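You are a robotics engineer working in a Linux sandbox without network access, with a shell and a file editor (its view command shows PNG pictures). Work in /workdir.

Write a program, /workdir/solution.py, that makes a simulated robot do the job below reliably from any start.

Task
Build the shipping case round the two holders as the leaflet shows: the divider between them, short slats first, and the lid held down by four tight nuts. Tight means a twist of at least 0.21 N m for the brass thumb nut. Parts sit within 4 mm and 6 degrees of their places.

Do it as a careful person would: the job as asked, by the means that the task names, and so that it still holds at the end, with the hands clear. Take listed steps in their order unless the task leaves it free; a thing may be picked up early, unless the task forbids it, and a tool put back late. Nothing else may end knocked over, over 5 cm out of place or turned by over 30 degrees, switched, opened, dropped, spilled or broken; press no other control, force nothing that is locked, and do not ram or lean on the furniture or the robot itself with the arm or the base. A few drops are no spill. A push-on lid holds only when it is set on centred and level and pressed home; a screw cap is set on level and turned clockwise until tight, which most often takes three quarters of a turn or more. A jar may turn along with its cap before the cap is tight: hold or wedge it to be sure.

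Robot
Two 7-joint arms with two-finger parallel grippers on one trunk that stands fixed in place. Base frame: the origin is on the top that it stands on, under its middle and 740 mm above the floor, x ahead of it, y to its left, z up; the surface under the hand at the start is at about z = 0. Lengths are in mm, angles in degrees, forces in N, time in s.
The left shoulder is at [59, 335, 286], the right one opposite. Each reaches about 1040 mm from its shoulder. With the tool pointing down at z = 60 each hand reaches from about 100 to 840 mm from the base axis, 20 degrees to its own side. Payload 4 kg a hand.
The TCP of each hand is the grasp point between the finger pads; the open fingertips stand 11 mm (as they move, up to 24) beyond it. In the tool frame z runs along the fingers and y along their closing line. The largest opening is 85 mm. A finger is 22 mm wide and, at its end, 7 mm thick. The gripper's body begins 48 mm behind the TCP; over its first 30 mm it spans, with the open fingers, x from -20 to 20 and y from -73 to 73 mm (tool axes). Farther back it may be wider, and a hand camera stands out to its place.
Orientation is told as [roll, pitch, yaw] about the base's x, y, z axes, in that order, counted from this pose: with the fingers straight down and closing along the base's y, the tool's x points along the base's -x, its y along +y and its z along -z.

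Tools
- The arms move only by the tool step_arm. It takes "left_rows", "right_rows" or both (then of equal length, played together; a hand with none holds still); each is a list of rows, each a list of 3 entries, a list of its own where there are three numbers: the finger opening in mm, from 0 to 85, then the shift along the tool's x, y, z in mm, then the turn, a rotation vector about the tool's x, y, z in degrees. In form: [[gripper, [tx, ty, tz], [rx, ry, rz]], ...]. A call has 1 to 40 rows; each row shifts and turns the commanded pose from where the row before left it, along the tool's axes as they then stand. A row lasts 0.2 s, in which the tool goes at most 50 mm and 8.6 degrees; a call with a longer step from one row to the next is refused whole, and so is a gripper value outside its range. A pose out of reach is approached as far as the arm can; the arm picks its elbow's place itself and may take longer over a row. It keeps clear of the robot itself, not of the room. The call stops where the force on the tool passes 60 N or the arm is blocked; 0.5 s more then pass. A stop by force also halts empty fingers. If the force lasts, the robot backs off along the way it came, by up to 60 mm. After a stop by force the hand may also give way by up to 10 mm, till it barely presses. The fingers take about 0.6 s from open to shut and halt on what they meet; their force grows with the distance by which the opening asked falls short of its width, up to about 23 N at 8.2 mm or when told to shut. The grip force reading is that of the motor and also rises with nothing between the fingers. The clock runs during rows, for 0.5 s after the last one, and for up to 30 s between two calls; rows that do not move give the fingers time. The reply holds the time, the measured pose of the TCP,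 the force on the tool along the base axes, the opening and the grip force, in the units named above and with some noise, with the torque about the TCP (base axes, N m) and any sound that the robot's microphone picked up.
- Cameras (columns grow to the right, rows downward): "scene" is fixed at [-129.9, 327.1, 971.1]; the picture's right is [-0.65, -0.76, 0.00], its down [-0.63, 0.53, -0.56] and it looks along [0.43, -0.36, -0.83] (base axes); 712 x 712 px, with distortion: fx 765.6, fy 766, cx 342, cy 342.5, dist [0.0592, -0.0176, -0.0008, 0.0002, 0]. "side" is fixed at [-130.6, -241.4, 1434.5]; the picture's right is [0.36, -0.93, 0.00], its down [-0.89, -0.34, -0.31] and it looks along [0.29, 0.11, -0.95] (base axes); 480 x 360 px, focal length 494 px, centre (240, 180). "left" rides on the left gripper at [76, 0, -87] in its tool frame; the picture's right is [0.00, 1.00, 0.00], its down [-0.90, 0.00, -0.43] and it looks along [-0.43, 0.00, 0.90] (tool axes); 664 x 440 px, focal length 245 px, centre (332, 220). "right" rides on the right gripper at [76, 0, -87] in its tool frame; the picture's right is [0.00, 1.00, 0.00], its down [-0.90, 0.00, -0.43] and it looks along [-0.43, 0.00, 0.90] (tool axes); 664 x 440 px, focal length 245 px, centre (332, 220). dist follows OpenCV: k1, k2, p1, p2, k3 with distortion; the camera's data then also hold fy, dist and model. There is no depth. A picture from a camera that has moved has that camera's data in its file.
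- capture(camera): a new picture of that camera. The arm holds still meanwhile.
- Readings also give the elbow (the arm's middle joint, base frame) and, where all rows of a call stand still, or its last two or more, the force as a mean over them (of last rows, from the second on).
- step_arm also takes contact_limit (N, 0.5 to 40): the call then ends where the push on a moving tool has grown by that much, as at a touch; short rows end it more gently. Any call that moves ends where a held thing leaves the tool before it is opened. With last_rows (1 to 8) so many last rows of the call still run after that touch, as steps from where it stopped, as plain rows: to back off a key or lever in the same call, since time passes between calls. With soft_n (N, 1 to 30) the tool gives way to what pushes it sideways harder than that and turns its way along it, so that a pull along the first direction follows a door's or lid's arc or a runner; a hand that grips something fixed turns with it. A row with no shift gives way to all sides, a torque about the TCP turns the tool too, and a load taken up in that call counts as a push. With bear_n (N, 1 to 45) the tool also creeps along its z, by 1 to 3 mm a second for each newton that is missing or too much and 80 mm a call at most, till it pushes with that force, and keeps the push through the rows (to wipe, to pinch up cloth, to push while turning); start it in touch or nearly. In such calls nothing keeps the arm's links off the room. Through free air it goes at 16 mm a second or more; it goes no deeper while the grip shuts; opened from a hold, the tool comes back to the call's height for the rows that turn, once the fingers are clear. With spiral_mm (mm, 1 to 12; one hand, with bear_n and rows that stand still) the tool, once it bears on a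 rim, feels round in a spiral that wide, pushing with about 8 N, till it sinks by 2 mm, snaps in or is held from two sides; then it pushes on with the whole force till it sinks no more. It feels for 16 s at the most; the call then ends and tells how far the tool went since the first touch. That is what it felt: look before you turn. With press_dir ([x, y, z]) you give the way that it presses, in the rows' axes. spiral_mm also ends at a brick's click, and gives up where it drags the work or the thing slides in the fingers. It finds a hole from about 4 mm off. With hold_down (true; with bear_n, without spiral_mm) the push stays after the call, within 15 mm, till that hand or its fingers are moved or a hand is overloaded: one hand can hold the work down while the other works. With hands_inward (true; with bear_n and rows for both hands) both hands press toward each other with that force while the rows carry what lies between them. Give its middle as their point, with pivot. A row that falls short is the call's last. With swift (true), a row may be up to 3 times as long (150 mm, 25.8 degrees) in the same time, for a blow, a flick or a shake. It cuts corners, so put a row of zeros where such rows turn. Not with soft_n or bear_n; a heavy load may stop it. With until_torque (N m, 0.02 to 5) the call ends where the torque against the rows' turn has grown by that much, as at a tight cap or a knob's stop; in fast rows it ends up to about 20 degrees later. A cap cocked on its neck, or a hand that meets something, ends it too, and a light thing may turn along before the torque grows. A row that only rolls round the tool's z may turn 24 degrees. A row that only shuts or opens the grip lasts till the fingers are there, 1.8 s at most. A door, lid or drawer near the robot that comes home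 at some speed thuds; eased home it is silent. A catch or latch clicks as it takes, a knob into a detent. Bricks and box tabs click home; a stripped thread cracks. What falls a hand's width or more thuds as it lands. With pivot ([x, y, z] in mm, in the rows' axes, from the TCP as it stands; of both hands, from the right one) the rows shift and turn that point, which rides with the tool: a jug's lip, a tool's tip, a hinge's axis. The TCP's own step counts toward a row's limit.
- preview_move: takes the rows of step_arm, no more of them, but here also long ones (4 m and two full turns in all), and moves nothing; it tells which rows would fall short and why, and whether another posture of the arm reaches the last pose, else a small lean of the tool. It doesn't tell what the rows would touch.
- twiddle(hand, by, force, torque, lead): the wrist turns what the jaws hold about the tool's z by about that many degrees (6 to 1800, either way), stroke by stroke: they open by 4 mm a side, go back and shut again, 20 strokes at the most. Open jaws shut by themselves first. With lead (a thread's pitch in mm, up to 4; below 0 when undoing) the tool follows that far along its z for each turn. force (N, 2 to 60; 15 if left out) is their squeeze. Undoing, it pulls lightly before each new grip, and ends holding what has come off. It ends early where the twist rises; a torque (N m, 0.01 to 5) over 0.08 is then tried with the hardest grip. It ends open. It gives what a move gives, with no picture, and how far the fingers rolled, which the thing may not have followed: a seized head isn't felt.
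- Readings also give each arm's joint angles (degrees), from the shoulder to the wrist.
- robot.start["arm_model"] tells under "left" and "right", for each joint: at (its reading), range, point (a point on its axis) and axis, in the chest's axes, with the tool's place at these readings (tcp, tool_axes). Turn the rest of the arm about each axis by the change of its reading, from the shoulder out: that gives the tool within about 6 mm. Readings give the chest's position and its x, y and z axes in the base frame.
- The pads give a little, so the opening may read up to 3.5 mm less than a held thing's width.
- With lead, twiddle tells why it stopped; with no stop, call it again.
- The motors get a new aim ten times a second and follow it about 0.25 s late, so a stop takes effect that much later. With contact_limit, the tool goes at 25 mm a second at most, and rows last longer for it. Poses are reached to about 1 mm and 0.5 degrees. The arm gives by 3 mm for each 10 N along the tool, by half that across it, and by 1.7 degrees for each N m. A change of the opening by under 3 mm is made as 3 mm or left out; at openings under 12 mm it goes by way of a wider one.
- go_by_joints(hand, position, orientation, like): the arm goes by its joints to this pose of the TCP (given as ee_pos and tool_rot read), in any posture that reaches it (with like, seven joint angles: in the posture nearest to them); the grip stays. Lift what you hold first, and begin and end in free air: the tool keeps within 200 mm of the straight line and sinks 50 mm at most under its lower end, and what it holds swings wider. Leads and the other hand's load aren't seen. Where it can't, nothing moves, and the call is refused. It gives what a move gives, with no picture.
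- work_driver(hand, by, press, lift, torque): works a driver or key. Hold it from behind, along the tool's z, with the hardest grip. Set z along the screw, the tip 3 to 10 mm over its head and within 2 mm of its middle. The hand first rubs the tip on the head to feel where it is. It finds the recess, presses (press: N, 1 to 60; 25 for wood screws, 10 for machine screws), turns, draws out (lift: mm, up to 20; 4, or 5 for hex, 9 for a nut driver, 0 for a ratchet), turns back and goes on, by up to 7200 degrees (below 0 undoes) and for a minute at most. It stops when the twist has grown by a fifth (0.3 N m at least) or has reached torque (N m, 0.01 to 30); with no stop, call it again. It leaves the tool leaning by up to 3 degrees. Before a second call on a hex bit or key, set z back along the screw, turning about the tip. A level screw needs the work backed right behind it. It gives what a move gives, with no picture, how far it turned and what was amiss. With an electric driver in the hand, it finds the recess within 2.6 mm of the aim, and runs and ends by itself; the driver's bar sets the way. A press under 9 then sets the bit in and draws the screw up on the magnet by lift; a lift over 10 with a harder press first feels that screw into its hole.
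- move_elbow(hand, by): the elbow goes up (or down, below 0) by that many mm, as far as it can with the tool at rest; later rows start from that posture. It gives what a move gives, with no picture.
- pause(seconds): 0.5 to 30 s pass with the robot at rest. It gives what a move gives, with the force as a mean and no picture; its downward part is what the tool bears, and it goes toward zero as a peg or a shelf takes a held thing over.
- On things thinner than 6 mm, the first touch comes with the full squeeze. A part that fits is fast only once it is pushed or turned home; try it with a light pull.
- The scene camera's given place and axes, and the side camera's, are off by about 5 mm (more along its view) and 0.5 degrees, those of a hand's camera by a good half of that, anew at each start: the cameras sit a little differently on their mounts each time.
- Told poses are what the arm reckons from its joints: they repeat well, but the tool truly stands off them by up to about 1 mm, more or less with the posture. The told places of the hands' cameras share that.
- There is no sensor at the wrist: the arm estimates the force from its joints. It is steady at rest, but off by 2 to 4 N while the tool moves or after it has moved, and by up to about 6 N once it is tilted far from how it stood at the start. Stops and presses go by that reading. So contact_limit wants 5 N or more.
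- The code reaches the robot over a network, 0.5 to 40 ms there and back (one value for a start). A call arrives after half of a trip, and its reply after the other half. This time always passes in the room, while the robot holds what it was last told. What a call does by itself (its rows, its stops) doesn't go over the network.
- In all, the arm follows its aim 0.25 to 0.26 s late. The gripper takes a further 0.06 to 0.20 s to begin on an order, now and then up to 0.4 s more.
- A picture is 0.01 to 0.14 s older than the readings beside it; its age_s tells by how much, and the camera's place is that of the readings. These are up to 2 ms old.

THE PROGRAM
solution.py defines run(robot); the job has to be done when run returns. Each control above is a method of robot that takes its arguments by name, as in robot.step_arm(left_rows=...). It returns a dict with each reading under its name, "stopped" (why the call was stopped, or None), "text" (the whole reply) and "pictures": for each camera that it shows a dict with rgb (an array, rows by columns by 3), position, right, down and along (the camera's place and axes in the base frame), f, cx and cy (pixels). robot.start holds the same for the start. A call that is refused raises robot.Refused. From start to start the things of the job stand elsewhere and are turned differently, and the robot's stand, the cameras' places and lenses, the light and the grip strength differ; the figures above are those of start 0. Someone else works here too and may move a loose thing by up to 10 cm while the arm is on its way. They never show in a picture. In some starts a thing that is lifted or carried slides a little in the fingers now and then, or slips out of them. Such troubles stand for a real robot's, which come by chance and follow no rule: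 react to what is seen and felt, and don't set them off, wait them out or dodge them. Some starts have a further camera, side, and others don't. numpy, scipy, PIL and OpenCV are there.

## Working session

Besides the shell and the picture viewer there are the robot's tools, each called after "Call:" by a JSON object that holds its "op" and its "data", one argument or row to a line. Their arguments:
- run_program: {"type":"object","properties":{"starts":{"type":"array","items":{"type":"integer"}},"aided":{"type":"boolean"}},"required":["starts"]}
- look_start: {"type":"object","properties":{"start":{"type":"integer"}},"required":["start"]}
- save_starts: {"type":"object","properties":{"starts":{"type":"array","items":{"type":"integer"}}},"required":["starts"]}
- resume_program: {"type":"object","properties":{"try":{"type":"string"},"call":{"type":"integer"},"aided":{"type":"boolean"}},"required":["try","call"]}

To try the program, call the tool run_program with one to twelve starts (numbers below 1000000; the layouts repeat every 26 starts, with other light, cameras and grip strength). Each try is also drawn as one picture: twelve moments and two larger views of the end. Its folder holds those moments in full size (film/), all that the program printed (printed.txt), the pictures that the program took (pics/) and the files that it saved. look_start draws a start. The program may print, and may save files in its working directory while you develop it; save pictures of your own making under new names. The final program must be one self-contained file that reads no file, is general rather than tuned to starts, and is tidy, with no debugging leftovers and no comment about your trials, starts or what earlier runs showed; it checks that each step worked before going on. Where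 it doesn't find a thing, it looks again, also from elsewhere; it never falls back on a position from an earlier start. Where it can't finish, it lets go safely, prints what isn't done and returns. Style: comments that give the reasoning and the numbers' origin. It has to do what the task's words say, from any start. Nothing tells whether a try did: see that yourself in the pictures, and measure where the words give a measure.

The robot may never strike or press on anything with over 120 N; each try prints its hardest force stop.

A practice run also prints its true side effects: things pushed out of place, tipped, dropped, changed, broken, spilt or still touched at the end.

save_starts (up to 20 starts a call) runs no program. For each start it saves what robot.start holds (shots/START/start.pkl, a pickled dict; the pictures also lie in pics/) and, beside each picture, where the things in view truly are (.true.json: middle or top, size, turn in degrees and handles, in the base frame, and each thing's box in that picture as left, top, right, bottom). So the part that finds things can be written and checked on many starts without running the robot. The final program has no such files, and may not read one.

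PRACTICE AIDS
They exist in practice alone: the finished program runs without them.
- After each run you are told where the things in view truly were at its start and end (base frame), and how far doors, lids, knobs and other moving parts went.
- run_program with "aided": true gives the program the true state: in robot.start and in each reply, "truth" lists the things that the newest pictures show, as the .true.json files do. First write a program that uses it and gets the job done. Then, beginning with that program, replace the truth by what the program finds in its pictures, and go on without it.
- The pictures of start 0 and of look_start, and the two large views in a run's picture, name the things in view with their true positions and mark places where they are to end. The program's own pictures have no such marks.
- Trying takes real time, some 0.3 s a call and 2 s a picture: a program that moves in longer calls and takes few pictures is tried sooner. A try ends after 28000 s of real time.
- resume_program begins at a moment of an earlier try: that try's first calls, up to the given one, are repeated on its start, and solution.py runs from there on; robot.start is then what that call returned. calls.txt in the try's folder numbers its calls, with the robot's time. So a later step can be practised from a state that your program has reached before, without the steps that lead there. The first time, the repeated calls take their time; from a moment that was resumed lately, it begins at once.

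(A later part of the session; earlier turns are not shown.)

```bash
cd /workdir && sed -n 430,840p dev/p4_job.py
```

```text
        for arm in self.arms:
            takes = self.takes(self.other(arm), step)
            for part, (grasp, width, cost, settled) in itertools.product(self.in_reach(arm, parts), prying_grasps()):
                for more, opening in sorted(self.approaches(arm, part, grasp, width))[:1]:
                    plan = Plan(2 + cost + more, arm, part, grasp, width, opening, settled=settled)
                    upright = settled[2, 2] < -0.9 and self.seats(arm, step, inverse(settled))
                    yield from [plan] if upright else self.meetings(plan, takes)

    def shoving_plans(self, slats):
        """The ways to push one of the slats along by its end, until it stands out past what lies beside it. It has
        to stay where an arm can fold to it. The nearly shut fingers go 7 mm down its end face."""
        for arm in self.arms:
            for slat, way, shift in itertools.product(self.in_reach(arm, slats), (-1, 1), (40, 75, 110)):
                frame, solids = slat.resting(), self.obstacles(but=slat)
                points, shove = carry(frame, slat.shape.edges[:, :3]), way * shift * unit(frame[:3, 0] * (1, 1, 0))
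                room = min(clearance(points + part_way, solids) for part_way in np.linspace(0 * X, shove, 9))
                x, y, _ = points.mean(axis=0) + shove
                if room < min(clearance(points, solids), 4) - 2 or x < 200 or abs(y) > 560:
                    continue
                end = pose(*points.mean(axis=0)[:2], points[:, 2].max() - 7, yaw=angles(frame)[2])
                for aside, yaw in itertools.product((-5, 0, 5), (0, 180)):
                    tool = end @ pose(-way * (slat.shape.feet[0, 0] + 31), aside, tip_reach(6), yaw=yaw) @ DOWN
                    there, grasp = shifted(tool, shove), inverse(frame) @ tool
                    if arm.strain(there) < 1 and clearance(carry(there, hand_points(6)), solids) > 2:
                        yield from (Plan(5 - shift / 100 + more, arm, slat, grasp, 0, opening, shove=shove)
                                    for more, opening in self.approaches(arm, slat, grasp, 0) if opening == 6)

    def plan(self, step):
        """The simplest plan with most room to spare. The less simple ones count too after setbacks, or if it costs
        over 5, which is when the fingers would rub. A part that has gone astray is taken first: it may lie on others."""
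        def poor():
            return all(plan.cost > 5 for plan in plans)

        parts = self.lying(step.shape)
        for group in ([part for part in parts if part.astray and self.setbacks < 4], parts):
            ready = [part for part in group if part.shape is step.shape]
            plans = list(self.direct_plans(step, ready, False))
            if poor() or self.setbacks > 1:
                plans += self.direct_plans(step, ready, True)
            if ready and (poor() or self.setbacks > 2):
                plans += self.two_handed_plans(step, ready)
            if step.shape is DIVIDER and poor():
                plans += self.prying_plans(step, [part for part in group if part.astray])
            if step.shape in (SHORT, LONG) and group is parts and poor():
                plans += self.shoving_plans(group)
            plans += self.tipping_plans([part for part in group if part not in ready])
            if plans:
                return min(plans, key=lambda plan: plan.cost)
        raise Trouble(f"no {step.shape.name} can be had")

    def seize(self, arm, part, grasp, width, back, solids):
        """Closes the fingers on the part, coming from the direction back. It may have been moved since
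        it was last seen, so it is found again from afar, from close by and between the open fingers."""
        def aim(distance=0):
            return shifted(part.pose @ grasp, distance * back)

        views = [arm.look()]
        self.locate_part(part, views, solids)
        if np.linalg.norm((aim(HOVER) - arm.tool)[:3, 3]) > 20:
            arm.move(aim(HOVER))
            views.append(arm.look())
            self.locate_part(part, views[-1:], solids)
            self.locate_part(part, views, solids)
        if arm.feel(aim()):
            raise Trouble(f"the fingers met something on the way to the {part.shape.name}")
        self.locate_part(part, [arm.look()] + views[-1:], solids)
        if np.linalg.norm((aim() - arm.tool)[:3, 3]) > 1.2:
            arm.feel(aim())
        arm.set_grip(0)
        # A part that is gripped askew begins to turn flat; a tapered one is met where it is widest.
        if not (width + part.shape.width) / 2 - 2.8 < arm.opening < 1.07 * width + 2.8:
            raise Trouble(f"the fingers didn't close on the {part.shape.name}")
        # Closing has squared the part to the pads; only its place in their plane is as it was.
        x, _, z, _, swing, _ = untwist(inverse(arm.tool) @ aim())
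        arm.load = Part(part.shape, pose(x, 0, z, pitch=swing) @ inverse(grasp))

    def nut_way(self, arm):
        """A nut that falls bounces and rolls, and under the leaflet it can't be had. So it is first drawn
        back from the leaflet and then brought up to the case, and low over the table if there is room."""
        x, y, _ = (self.case.pose - arm.tool)[:3, 3]
        back, along = min(x, 0) * X, (y - np.clip(y, -PLATE_Y - 110, PLATE_Y + 110)) * Y
        shifts = [*np.linspace(0, back, 5), *np.linspace(back, back + along, 5)[1:]]
        bulk, solids = arm.bulk(), self.obstacles()
        for lift in (40 * Z, TRAVEL_Z * Z):
            way = [shifted(arm.tool, lift + shift) for shift in shifts]
            tools = way + [arm.aloft(way[-1])]
            if all(arm.strain(tool) < 1 and clearance(carry(tool, bulk), solids) > 4 for tool in tools):
                return way
        return []

    def pick(self, plan):
        arm, part, tool = plan.arm, plan.part, plan.part.resting() @ plan.grasp
        self.make_way_for(arm)
        self.tried.append(tool)
        self.loose.remove(part)
        arm.grip = float(plan.opening)
        arm.travel(arm.aloft(shifted(tool, HOVER * upward(tool))))
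        self.seize(arm, part, plan.grasp, plan.width, upward(tool), self.obstacles())
        self.taken_from = part.pose
        if plan.settled is not None:
            arm.load.pose = inverse(plan.settled)
        if part.shape is DIVIDER and not part.astray:       # its stand stays behind
            self.keep_clear_of(box((-45, 45), (-18, 18), (-STAND_BOTTOM, 22), part.pose))
        if not part.astray:
            way = [shifted(arm.tool, 25 * Z)] + (self.nut_way(arm) if part.shape is NUT else [])
            arm.move(*way, arm.aloft(way[-1]))
        elif arm.feel(arm.aloft(shifted(arm.tool, 30 * Z)), 2 * TOUCH):
            raise Trouble(f"the {part.shape.name} is caught on something")

    def push_along(self, plan):
        arm, part = plan.arm, plan.part
        self.make_way_for(arm)
        self.tried.append(part.resting() @ plan.grasp)
        arm.grip = float(plan.opening)
        arm.travel(shifted(self.tried[-1], HOVER * Z))
        self.locate_part(part, [arm.look()], self.obstacles(but=part))
        if arm.feel(part.resting() @ plan.grasp):
            raise Trouble(f"the fingers met something on the way to the {part.shape.name}")
        arm.feel(shifted(arm.tool, plan.shove))
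        arm.move(shifted(arm.tool, -5 * unit(plan.shove)))
        self.survey(arm)

    def hand_over(self, giver, tool, take):
        """The giver holds its part out at that pose and the other hand takes it over."""
        taker = self.other(giver)
        giver.travel(tool)
        with contextlib.suppress(Trouble):      # its own camera may have it edge-on; the taker looks in any case
            self.locate_load(giver)
        part = Part(giver.load.shape, giver.tool @ giver.load.pose, astray=True)
        try:
            taker.grip = part.shape.width + 20
            taker.travel(part.pose @ take @ pose(z=-STAND_OFF))
            self.seize(taker, part, take, part.shape.width, -taker.tool[:3, 2],
                       moved(hand_solids(round(giver.opening)), giver.tool))
            giver.load, self.taken_from, self.busy = None, None, taker
        finally:
            empty = taker if giver.load else giver
            empty.set_grip(min(empty.opening + 16, 85))
            empty.move(empty.tool @ pose(z=-STAND_OFF))
            empty.park()

    def fetch(self, step):
        """Gets a part for the step into the hand that is to set it in, and gives that arm. A slat that is
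        hemmed in is freed first, and a fallen nut is righted; either takes three moves at most."""
        for _ in range(4):
            plan = self.plan(step)
            if plan.shove is not None:
                self.push_along(plan)
                continue
            self.pick(plan)
            if plan.meeting:
                self.hand_over(plan.arm, *plan.meeting)
            if not plan.tipped:
                return self.busy
            plan.arm.load, self.taken_from = Part(plan.tipped.shape, plan.arm.load.pose @ plan.tipped.pose), None
            self.loose.append(self.put_back(plan.arm))
            self.clear_hands()
        raise Trouble(f"the {step.shape.name} still can't be taken as it lies")

    # ---- putting it in

    def vantages(self, arm, view, hover):
        """Poses near hover from which, with that from hover itself, the camera sees all four rods
        past the fingers and their load. A nut is kept from over the gap behind the case."""
        rods = carry(self.case.pose, [(x, y, z) for x, y in RODS for z in np.linspace(40, ROD_TOP - 2, 24)])
        corners = carry(arm.load.pose, 1.25 * arm.load.shape.feet)

        def sight(tool):
            there = view.from_tool(tool)
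            return (there.sees(rods, self.in_case()) / np.linalg.norm(rods - there.eye, axis=1)).reshape(4, -1).sum(1)

        aside = range(-150, 151, 50)
        tools = [shifted(hover, shift) for shift in itertools.product(aside, aside, (15, 70))]
        farthest = max(hover[0, 3], self.case.pose[0, 3] + ROD_X) if arm.load.shape is NUT else np.inf
        tools = [tool for tool in tools if arm.strain(tool) < 0.97 and arm.polar(tool)[0] > UPRIGHT
                 and tool[0, 3] <= farthest
                 and clearance(carry(tool, np.vstack([hand_points(20), corners])), self.fixed) > 30]
        sights, seen, chosen = [sight(tool) for tool in tools], sight(hover), []
        while tools and len(chosen) < 2 and (not chosen or seen.min() < 0.02):
            k = np.argmax([np.sum(np.sqrt(seen + more)) for more in sights])
            chosen.append(tools.pop(k))
            seen = seen + sights.pop(k)
        return sorted(chosen, key=lambda tool: apart(tool, arm.tool))

    def misfit(self, arm, seat):
        """How far the held part's feet are off their places sideways, and their heights."""
        feet = carry(inverse(self.case.pose) @ arm.tool @ arm.load.pose, arm.load.shape.feet)
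        return np.linalg.norm((feet - carry(seat, arm.load.shape.feet))[:, :2], axis=1).max(), feet[:, 2]

    def line_up(self, arm, step):
        """Brings the held part to just over where it begins to engage; gives the seat aimed at."""
        view = self.locate_load(arm)
        _, seat = self.easiest(self.seats(arm, step, arm.load.pose), arm.yaw(arm.tool))
        if seat is None:
            raise Trouble(f"the {step.shape.name} can't be brought to its place in this grip")
        views = []
        for tool in self.vantages(arm, view, self.tool_at(seat, arm.load.pose, TRAVEL_Z)):
            arm.travel(tool)
            views.append(arm.look())
        self.locate_case(views)
        self.awaited = step
        arm.travel(self.tool_at(seat, arm.load.pose, TRAVEL_Z))
        views.append(self.locate_load(arm))
        self.locate_case(views)
        if step.entry < ROD_TOP:
            if arm.feel(self.tool_at(seat, arm.load.pose, step.entry + 16)):
                raise Trouble(f"the {step.shape.name} met something on its way down")
            self.locate_case(views + [self.locate_load(arm)])
        # The joints stick by about 0.6 mm, so the aim is corrected in short moves that all go down.
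        for gap in (9, 5, 3, 2):
            arm.feel(self.tool_at(seat, arm.load.pose, step.entry + gap))
            if gap < 9 and self.misfit(arm, seat)[0] < 0.8:
                break
        return seat

    def insert(self, arm, step):
        """Lowers the held part onto what guides it and lets go; False if it didn't engage."""
        seat = self.line_up(arm, step)
        drops = step.release > step.seat[2, 3]
        for force in (TOUCH, 1.5 * TOUCH, 2 * TOUCH):
            arm.feel(self.tool_at(seat, arm.load.pose, step.release - (0 if drops else 3)), force)
            self.locate_load(arm)
            off, heights = self.misfit(arm, seat)
            if off < 4 and heights.max() < step.release + (8 if drops else 4):
                arm.load = None
                arm.set_grip(step.shape.width + 8)
                arm.move(arm.aloft(shifted(arm.tool, 30 * Z)))
                return True
            if off > 4 or heights.min() > step.entry - 4:
                break                   # it stands on the rim; if it only rubs, it is aimed anew and pushed on
        arm.feel(shifted(arm.tool, (step.entry + 5 - heights.min()) * Z), 2 * TOUCH)
        arm.move(arm.aloft(arm.tool))
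        return False

    def in_place(self, step, views, to_beat=()):
        """Whether the pictures show the step's part in the case. The divider may lean in its slot until the
        holders stand beside it, and a slat may hang askew on the rods until the next layer lands on it."""
        leans = [pose(roll=lean) for lean in ((0, 1.5, -1.5, 3, -3, 4.5, -4.5) if step.shape is DIVIDER else (0,))]
        lifts = np.arange(8, step.release - step.seat[2, 3] + 1, 8)
        hangs = [pose(z=lift, pitch=lean) for lift in lifts for lean in (0, 3.5, -3.5)]
        seat, least = self.case.pose @ step.seat, max([0.6, *to_beat])
        return any(fit(step.shape, seat @ guess, views, SEATED, self.in_case()).support > least
                   for guess in leans + hangs)

    def put_in(self, step):
        arm = self.fetch(step)
        if not any(self.insert(arm, step) for _ in range(4)):
            raise Trouble(f"the {step.shape.name} doesn't go in")
        if not self.in_place(step, [arm.look()]):
            arm.move(shifted(arm.tool, (-40, 0, 40)))
            if not self.in_place(step, [arm.look()]):
                raise Trouble(f"the {step.shape.name} isn't to be seen in its place")

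    # ---- the nuts

    @staticmethod
    def holds_fast(arm):
        """Turns the nut with the full grip, in small steps. Once it stands still, its corners (it is 2 mm
        wider over them, every 45 degrees) force the pads apart. The twist is greatest as they leave a flat,
        so when they have passed from one corner to the next, the nut has had all that the fingers can
        give. Gives the greatest twist read, or None if the nut just turned on."""
        arm.set_grip(0)
        openings, twists, fast = [arm.opening], [], False
        while len(twists) < 7 or (len(twists) < 30 and (np.ptp(openings[-8:]) > 0.7 or max(twists[-2:]) > 0.3)):
            arm.roll(7, THREAD_PITCH)
            fast |= any(min(corner, arm.opening) > flat + 1 for corner, flat in itertools.combinations(openings, 2))
            openings.append(arm.opening)
            twists.append(arm.twist)
            if fast and max(twists) > TIGHT + TWIST_NOISE:
                break
        return max(twists) if fast else None

    def locate_nut(self, step, views, play):
        """The nut on its rod, at whatever height; play is how far off the rod's place it may be."""
        guesses = [self.case.pose @ shifted(step.seat, lift * Z) for lift in (0, 4, THREAD_TOP - NUT_SEAT)]
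        nut = max((fit(NUT, guess, views, (play, play, 4, 0.3, 0.3, 0.01), reaches=FAR)
                   for guess in guesses), key=lambda part: part.support)
        if nut.support < NUT.least - 0.1:
            raise Trouble("the nut isn't to be seen on its rod")
        return nut.pose

    def tighten(self, step):
        """Runs the nut down and tightens it, in strokes as long as the wrist's range."""
        arm = max(self.arms, key=lambda arm: arm.side * step.seat[1, 3])
        self.make_way_for(arm)
        grasp = self.case.pose @ step.seat @ pinch(0.5, NUT_HEIGHT, NUT.width, 0)
        first_yaw = arm.middle_yaw(grasp) + STROKE / 2 + 8 * arm.side

        def turned():
            return (first_yaw - arm.yaw(arm.tool) + 10) % 360 - 10

        def look_from_both_sides():
            """Two pictures half a turn apart place the nut against the very axis that the hand turns about."""
            views = [arm.look()]
            arm.roll(-turned() if turned() > 130 else 180)
            return self.locate_nut(step, views + [arm.look()], 3)

        arm.grip = NUT.width + 9
        arm.travel(pose(*grasp[:3, 3] + 40 * Z, yaw=first_yaw - 180) @ DOWN)
        nut = look_from_both_sides()
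        grasp = pose(*nut[:2, 3], grasp[2, 3], yaw=first_yaw) @ DOWN
        # Until it is about down by its height in the pictures, or the twist rises, it is just spun.
        spins = 0 if step.down else int(360 * (nut[2, 3] + 0.5 - NUT_SEAT) / THREAD_PITCH // STROKE)
        for stroke in range(20):        # seven whole ones take it down
            if arm.feel(grasp):
                raise Trouble("the fingers met something beside the nut")
            reached = self.holds_fast(arm) if stroke >= spins else arm.set_grip(0)
            if reached is not None:
                break
            if abs(arm.opening - NUT.width - 1) > 3:
                raise Trouble("the fingers didn't close on the nut")
            self.steps += self.tight    # it draws the stack together, which may slacken the others
            self.tight = []
            if arm.roll(STROKE - turned(), THREAD_PITCH, until_torque=3.6 * TWIST_NOISE):
                spins = 0
            arm.set_grip(NUT.width + 9)
            arm.roll(-turned())
        else:
            raise Trouble("the nut doesn't get tight")
        arm.set_grip(NUT.width + 9)
        arm.move(shifted(arm.tool, 40 * Z))
        gap = look_from_both_sides()[2, 3] - NUT_SEAT
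        print(f"A nut stands fast at {reached:.2f} N m, {gap:.1f} mm from its seat.")
        if gap > 3:
            raise Trouble("the nut binds before it is down")
        if reached < TIGHT:
            raise Trouble("the fingers slip on the nut before it is tight")
        step.down = True

    # ---- the whole job

    def finish(self, step):
        self.steps.remove(step)
        self.awaited, self.tried, self.setbacks = None, [], 0
        if isinstance(step, Tightening):
            self.tight.append(step)
            next(part for part in self.built if part.shape is NUT and apart(part.pose, step.seat) < 1).pose = step.seat
        else:
            self.built.append(Part(step.shape, step.seat))
        if step.shape is LID:           # nuts are small and hide easily; now the table is clear
            self.stale = list(self.arms)

    def free_place(self, arm):
        """Where the held part has most room on the table, and can well be taken up again."""
        solids, bulk, held = self.obstacles(), arm.bulk(), inverse(arm.load.pose)
        onward = [grasp for grasp, *_ in tipping_grasps(arm.load.shape)] if arm.load.shape is NUT_SHAPES[1] else [held]

        def merit(place):
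            def strain(grasp):
                return max(arm.strain(place @ grasp), arm.strain(shifted(place @ grasp, TRAVEL_Z * Z)))
            return clearance(carry(place @ held, bulk), solids) - 300 * max(strain(held), min(map(strain, onward))) ** 8

        return max((pose(x, y * arm.side, yaw=yaw) for x in range(250, 551, 60) for y in range(200, 501, 60)
                    for yaw in range(0, 360, 45)), key=merit)

    def put_back(self, arm):
        """Sets the held part down, where it was taken from if that will do, and gives it as it then lies.
        It goes down slowly all the way, since it may hang otherwise than is thought."""
        self.make_way_for(arm)
        load, place = arm.load, self.free_place(arm) if self.taken_from is None else self.taken_from
        arm.travel(arm.aloft(place @ inverse(load.pose)))
        self.awaited = None
        arm.feel(shifted(place @ inverse(load.pose), -2 * Z))
        arm.load = None
        return Part(load.shape, place)

    def clear_hands(self):
        """Empties the hands and lifts them."""
        for arm in self.arms:
            if arm.load:
                self.put_back(arm)
            if arm.grip == 0:
                arm.set_grip(min(arm.opening + 9, 85))
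            if differ(arm.tool, arm.aloft(arm.tool)):
                arm.move(arm.aloft(arm.tool))

    def attempt(self):
        """Does the next step, after a new look round if one is due."""
        try:
            self.clear_hands()
            while self.stale:
                self.survey(self.stale[0])
                self.stale = [arm for arm in self.stale if arm is not self.busy]
            step = self.steps[0]
            if isinstance(step, Tightening):
                self.tighten(step)
            else:
                self.put_in(step)
            self.finish(step)
        except self.mishaps as trouble:
            print(f"Looking again: {trouble}.")
            self.setbacks += 1
            other = self.other(self.busy)
            self.stale = [self.busy, other] if other in self.stale or self.setbacks > 1 else [self.busy]

    def run(self):
        while self.steps and self.setbacks < 7:
            self.attempt()
        try:
            self.clear_hands()
            for arm in self.arms:
                arm.park()
        except self.mishaps as trouble:
            print(f"The hands couldn't be put away: {trouble}.")
        left = [step.shape.name if step.shape else "tightening of a nut" for step in self.steps]
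        print(f"Not done: {', '.join(left)}." if left else "The case is built and its four nuts are tight.")


def run(robot):
    Job(robot).run()
```

```bash
cd /workdir && cat dev/dropper.py dev/e10.py; cat dev/tail.py; cat dev/build.py; cat dev/ed.py; grep -n "Looking again\|Not done" runs/038_start126/printed.txt
```

```text
# practice only: lets go of the load at a chosen row of a carry, as a slip would
_rng = np.random.default_rng(0); _drop = dict(rows=None, n=0)
def DROP(shape, n): return None
_pick = Job.pick
def _pick2(self, plan):
    part = plan.part; _drop["n"] += 1; _drop["rows"] = DROP(part.shape, _drop["n"])
    if _drop["rows"] is not None: _say("~~ will drop", part.shape.name, "after rows", _drop["rows"])
    return _pick(self, plan)
Job.pick = _pick2
_send = Arm.send
def _send2(self, rows, **options):
    k = _drop["rows"]
    if self.load is None or k is None: return _send(self, rows, **options)
    if len(rows) > 36: return _send2(self, rows[:36], **options) or _send2(self, rows[36:], **options)
    if k >= len(rows):
        _drop["rows"] -= len(rows); return _send(self, rows, **options)
    _drop["rows"] = None; w = self.load.shape.width + 7
    _say("~~ dropping near", _fmt(functools.reduce(np.matmul, (twist(np.r_[s, t]) for _, s, t in rows[:k + 1]), self.tool), True))
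    self.read(self.robot.step_arm(**{self.name + "_rows": rows[:k] + [[w, *r[1:]] for r in rows[k:k + 3]] + [[w, [0, 0, 0], [0, 0, 0]]]}))
    return _send(self, [[0.0, [0, 0, 0], [0, 0, 0]]])
Arm.send = _send2
def _seed(job):
    global _rng
    _rng = np.random.default_rng(int(abs(job.arms[0].robot.start["right_ee_pos"][0]) * 1000 + abs(job.arms[0].robot.start["left_ee_pos"][1]) * 10))
def DROP(shape, n): return int(_rng.choice([2, 3, 4, 5, 7, 8, 9, 10, 12, 14])) if n == 1 else None
def experiment(job):
    _seed(job)
    while len(job.steps) == 24 and job.setbacks < 4: job.attempt()
    job.clear_hands()


# ================================================================ debugging (dev builds only)
import pickle, time, traceback, os, base64
_LOG = open("log.txt", "w"); _FITS = []; _VIEWS = []; _T0 = time.time()
_SHAPES = {s.name: s for s in globals().values() if isinstance(s, Shape)}
_SHAPES.update(nut1=NUT_SHAPES[1], nut2=NUT_SHAPES[2]); _KEY = {id(s): k for k, s in _SHAPES.items()}
def _nm(s): return _KEY.get(id(s), s.name)
def _say(*a):
    print(*a, file=_LOG); _LOG.flush()
def _fmt(T, tool=False):
    return "(%.1f %.1f %.1f | %.1f %.1f %.1f)" % (*T[:3, 3], *angles(T @ DOWN if tool else T))

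class _Proxy:
    def __init__(s, robot, n):
        s._r, s.n, s.start, s.Refused, s.t = robot, n, robot.start, robot.Refused, 0
    def __getattr__(s, name):
        def call(**kw):
            s.n += 1; t0 = time.time()
            try: out = getattr(s._r, name)(**kw)
            except s.Refused as e: _say("#%d REFUSED %s" % (s.n, name), str(e)[:300]); raise
            if name in ("capture", "pause"): return out
            if name == "preview_move": _say("#%d preview" % s.n, out["text"][:600]); return out
            h = kw.get("hand") or ("left" if "left_rows" in kw else "right")
            s.t = out["time"]
            extra = [l for l in out["text"].split("\n") if l.startswith("heard") or (name != "step_arm" and not l.startswith(("left", "right", "chest", "time")))]
            _say("#%d t%.1f r%.1f %s %s" % (s.n, s.t, time.time() - t0, name, h), {k: (len(v) if k.endswith("rows") else np.round(v, 1).tolist() if isinstance(v, list) else v) for k, v in kw.items() if k != "hand"}, out[h + "_ee_pos"], out[h + "_tool_rot"],
                 "F", out[h + "_ft_force"], "M", out[h + "_moment"], "w", out[h + "_grip_width"], "g%.0f" % out[h + "_gripper_force"], "q", np.round(out[h + "_joint angles"]).astype(int).tolist(), (out["stopped"] or "")[:150], extra or "")
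            return out
        return call

_look = Arm.look
def _look2(self):
    v = _look(self); v.id = self.robot.n
    _VIEWS.append(dict(id=v.id, hand=self.name, told=v.told, holder=self.holder, mount=self.mount.copy(), opening=v.opening, load=v.load))
    return v
Arm.look = _look2
_fit = fit; _quiet = [0]; _steady = [0]
def fit(shape, guess, views, *a, **k):
    p = _fit(shape, guess, views, *a, **k)
    if not _quiet[0] and shape.name != "hole":
        inh = bool(np.allclose(views[0].tool, np.eye(4)))
        if inh and a[0] is STEADY: _steady[0] = len(_FITS)
        _FITS.append(dict(shape=_nm(shape), guess=guess, pose=p.pose, support=p.support, views=[v.id for v in views], in_hand=inh, a=a, k=k))
        if not (inh and a[0] is SLID and not np.allclose(guess, _FITS[_steady[0]]["guess"])): _say("   fit%d" % (len(_FITS) - 1), _nm(shape), "hand" if inh else "", [v.id for v in views], _fmt(p.pose), "moved", np.round(untwist(inverse(guess) @ p.pose), 1).tolist(), "s%.2f" % p.support)
    return p
_detect = detect
def detect(shape, *a, **k):
    _quiet[0] += 1; t = time.time()
    try: ps = _detect(shape, *a, **k)
    finally: _quiet[0] -= 1
    _say("   detect", shape[0].shape.name if shape else "nothing", "%.1fs" % (time.time() - t), *[_nm(p.shape)[3:4].strip("rgdi") + _fmt(p.pose) + "s%.2f" % p.support for p in ps])
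    return ps
_detect_astray = detect_astray
def detect_astray(shape, *a, **k):
    _quiet[0] += 1; t = time.time()
    try: ps = _detect_astray(shape, *a, **k)
    finally: _quiet[0] -= 1
    _say("   astray", shape.name, "%.1fs" % (time.time() - t), *[_fmt(p.pose) + "s%.2f" % p.support for p in ps])
    return ps
_plan = Job.plan
def _plan2(self, step):
    t = time.time(); p = _plan(self, step)
    _say("   plan %.1fs cost %.1f" % (time.time() - t, p.cost), p.arm.name, _nm(p.part.shape), "ASTRAY" if p.part.astray else "", _fmt(p.part.pose), "tool", _fmt(p.part.pose @ p.grasp, True), "w%.0f o%.0f" % (p.width, p.opening),
         "MEET " + _fmt(p.meeting[0], True) + _fmt(p.meeting[0] @ inverse(p.grasp if p.settled is None else p.settled) @ p.meeting[1], True) if p.meeting else "",
         "" if p.settled is None else "PRY", "" if p.shove is None else "SHOVE %s" % p.shove.round())
    return p
Job.plan = _plan2
_in_place = Job.in_place
def _in_place2(self, step, views, *a):
    _quiet[0] += len(views) > 1
    try: r = _in_place(self, step, views, *a)
    finally: _quiet[0] -= len(views) > 1
    if len(views) > 1: _say("   in_place", step.shape.name, r)
    return r
Job.in_place = _in_place2
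_calibrate = calibrate
def calibrate(views):
    m = _calibrate(views); _say("   calibrate", np.round(m[0], 2), m[1]); return m
_find_case = Job.find_case
def _find_case2(self, views):
    _quiet[0] += 1
    try: _find_case(self, views)
    finally: _quiet[0] -= 1
    _say("   case", _fmt(self.case.pose), "s%.2f" % self.case.support)
Job.find_case = _find_case2
_misfit = Job.misfit
def _misfit2(self, *a):
    m = _misfit(self, *a); _say("   misfit %.2f" % m[0], np.round(m[1], 1)); return m
Job.misfit = _misfit2
_ll = Job.locate_load
def _ll2(self, arm):
    v = _ll(arm)
    if not np.allclose(arm.load.pose, _FITS[_steady[0]]["pose"]): _say("   SLID to", _fmt(arm.load.pose), "s%.2f" % arm.load.support)
    return v
Job.locate_load = _ll2
_tinit = Trouble.__init__
def _tinit2(self, *a):
    _tinit(self, *a); _say("!! TROUBLE", *a)
Trouble.__init__ = _tinit2

def _pp(p): return p and (p.shape.name, p.pose, p.support)
def _up(p): return p and Part(_SHAPES[p[0]], p[1], p[2])
class _P(pickle.Pickler):
    def persistent_id(s, o):
        if isinstance(o, Shape): return "S" + _nm(o)
        if isinstance(o, _Proxy): return "robot"
    def reducer_override(s, o):
        if type(o).__name__ in ("Job", "Arm", "Part", "Step", "Tightening") and not isinstance(o, type): return (dict, (), None, None, iter([("__c", type(o).__name__), *[kv for kv in vars(o).items() if kv[0] != "mishaps"]]))
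        return NotImplemented
def _dump(job):
    import io; f = io.BytesIO(); _P(f).dump(job); return f.getvalue()
def _restore(robot, data):
    import io
    class U(pickle.Unpickler):
        def persistent_load(s, k): return robot if k == "robot" else _SHAPES[k[1:]]
    memo = {}
    def build(o):
        if isinstance(o, list): return [build(x) for x in o]
        if isinstance(o, dict) and "__c" in o:
            if id(o) not in memo:
                c = globals()[o["__c"]]; memo[id(o)] = n = c.__new__(c); vars(n).update({k: build(v) for k, v in o.items() if k != "__c"})
            return memo[id(o)]
        return o
    raw = U(io.BytesIO(data)).load(); job = build(raw); job.setbacks = 0
    if robot:
        job.mishaps = (Trouble, robot.Refused)
        for arm in job.arms: arm.read(robot.start)
    return job
_STATES = {}
def _mark(job, what):
    n = job.arms[0].robot.n; _STATES[n] = _dump(job)
    _say("== call %d real %.0fs:" % (n, time.time() - _T0), what)
def _marked(name):
    f = getattr(Job, name)
    def g(self, *a, **k):
        _mark(self, "%s, %d steps left, next %s" % (name, len(self.steps), getattr(self.steps[0].shape, "name", "tighten") if self.steps else "")); return f(self, *a, **k)
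    setattr(Job, name, g)
for _n in ("put_in", "survey", "insert", "tighten", "hand_over"):
    if hasattr(Job, _n): _marked(_n)

_RESUME = None
def experiment(job): job.run()
#EXPERIMENT
def run(robot):
    job = None
    try:
        if _RESUME:
            n, d = pickle.loads(base64.b64decode(_RESUME)); proxy = _Proxy(robot, n); job = _restore(proxy, d)
        else:
            proxy = _Proxy(robot, 0); job = Job(proxy)
        experiment(job)
    except Exception:
        traceback.print_exc(); _say(traceback.format_exc())
    finally:
        if job: _mark(job, "end")
        pickle.dump(dict(fits=_FITS, views=_VIEWS, states=_STATES), open("log.pkl", "wb"))
        print("end: real %.0f s, robot %.0f s, %d calls, %d steps left" % (time.time() - _T0, proxy.t, proxy.n, len(job.steps)))
"""build.py [final | debug [RUN CALL] [exp=FILE]]"""
import sys, pickle, base64, glob
d='/workdir/dev/'
src=''.join(open(d+f).read() for f in ('p1_geometry.py','p2_vision.py','p3_arm.py','p4_job.py'))
args=[a for a in sys.argv[1:] if '=' not in a]; opts=dict(a.split('=') for a in sys.argv[1:] if '=' in a)
if args and args[0]=='debug':
    tail=open(d+'tail.py').read()
    if len(args)>2:
        S=pickle.load(open(glob.glob('/workdir/runs/%03d_start%s/log.pkl'%(int(args[1].partition('_')[0]),args[1].partition('_')[2] or '*'))[0],'rb'))['states']; n=int(args[2])
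        tail=tail.replace('_RESUME = None','_RESUME = %r'%base64.b64encode(pickle.dumps((n,S[n]))))
    if 'exp' in opts: tail=tail.replace('#EXPERIMENT',''.join(open(d+f).read() for f in opts['exp'].split(',')))
    src+=tail
open('/workdir/solution.py','w').write(src)
compile(src,'solution.py','exec'); print(len(src.split('\n')),'lines')
class Ed:
    def __init__(s,p): s.p='/workdir/dev/'+p; s.s=open(s.p).read()
    def sub(s,a,b):
        assert s.s.count(a)==1,(s.s.count(a),a); s.s=s.s.replace(a,b); return s
    def between(s,a,b,new):
        i=s.s.index(a); j=s.s.index(b,i) if b else len(s.s); s.s=s.s[:i]+new+s.s[j:]; return s
    def save(s): open(s.p,'w').write(s.s)
1:Looking again: the long slat slipped out of the fingers.
2:Looking again: the long slat slipped out of the fingers.
3:Looking again: the fingers met something on the way to the long slat.
4:Looking again: the fingers met something on the way to the long slat.
5:Looking again: the fingers met something on the way to the long slat.
6:Looking again: the fingers met something on the way to the long slat.
7:Looking again: the fingers met something on the way to the long slat.
8:Looking again: the fingers met something on the way to the long slat.
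9:Looking again: the fingers met something on the way to the long slat.
10:Not done: long slat, long slat, lid, nut, tightening of a nut, nut, tightening of a nut, nut, tightening of a nut, nut, tightening of a nut.
```

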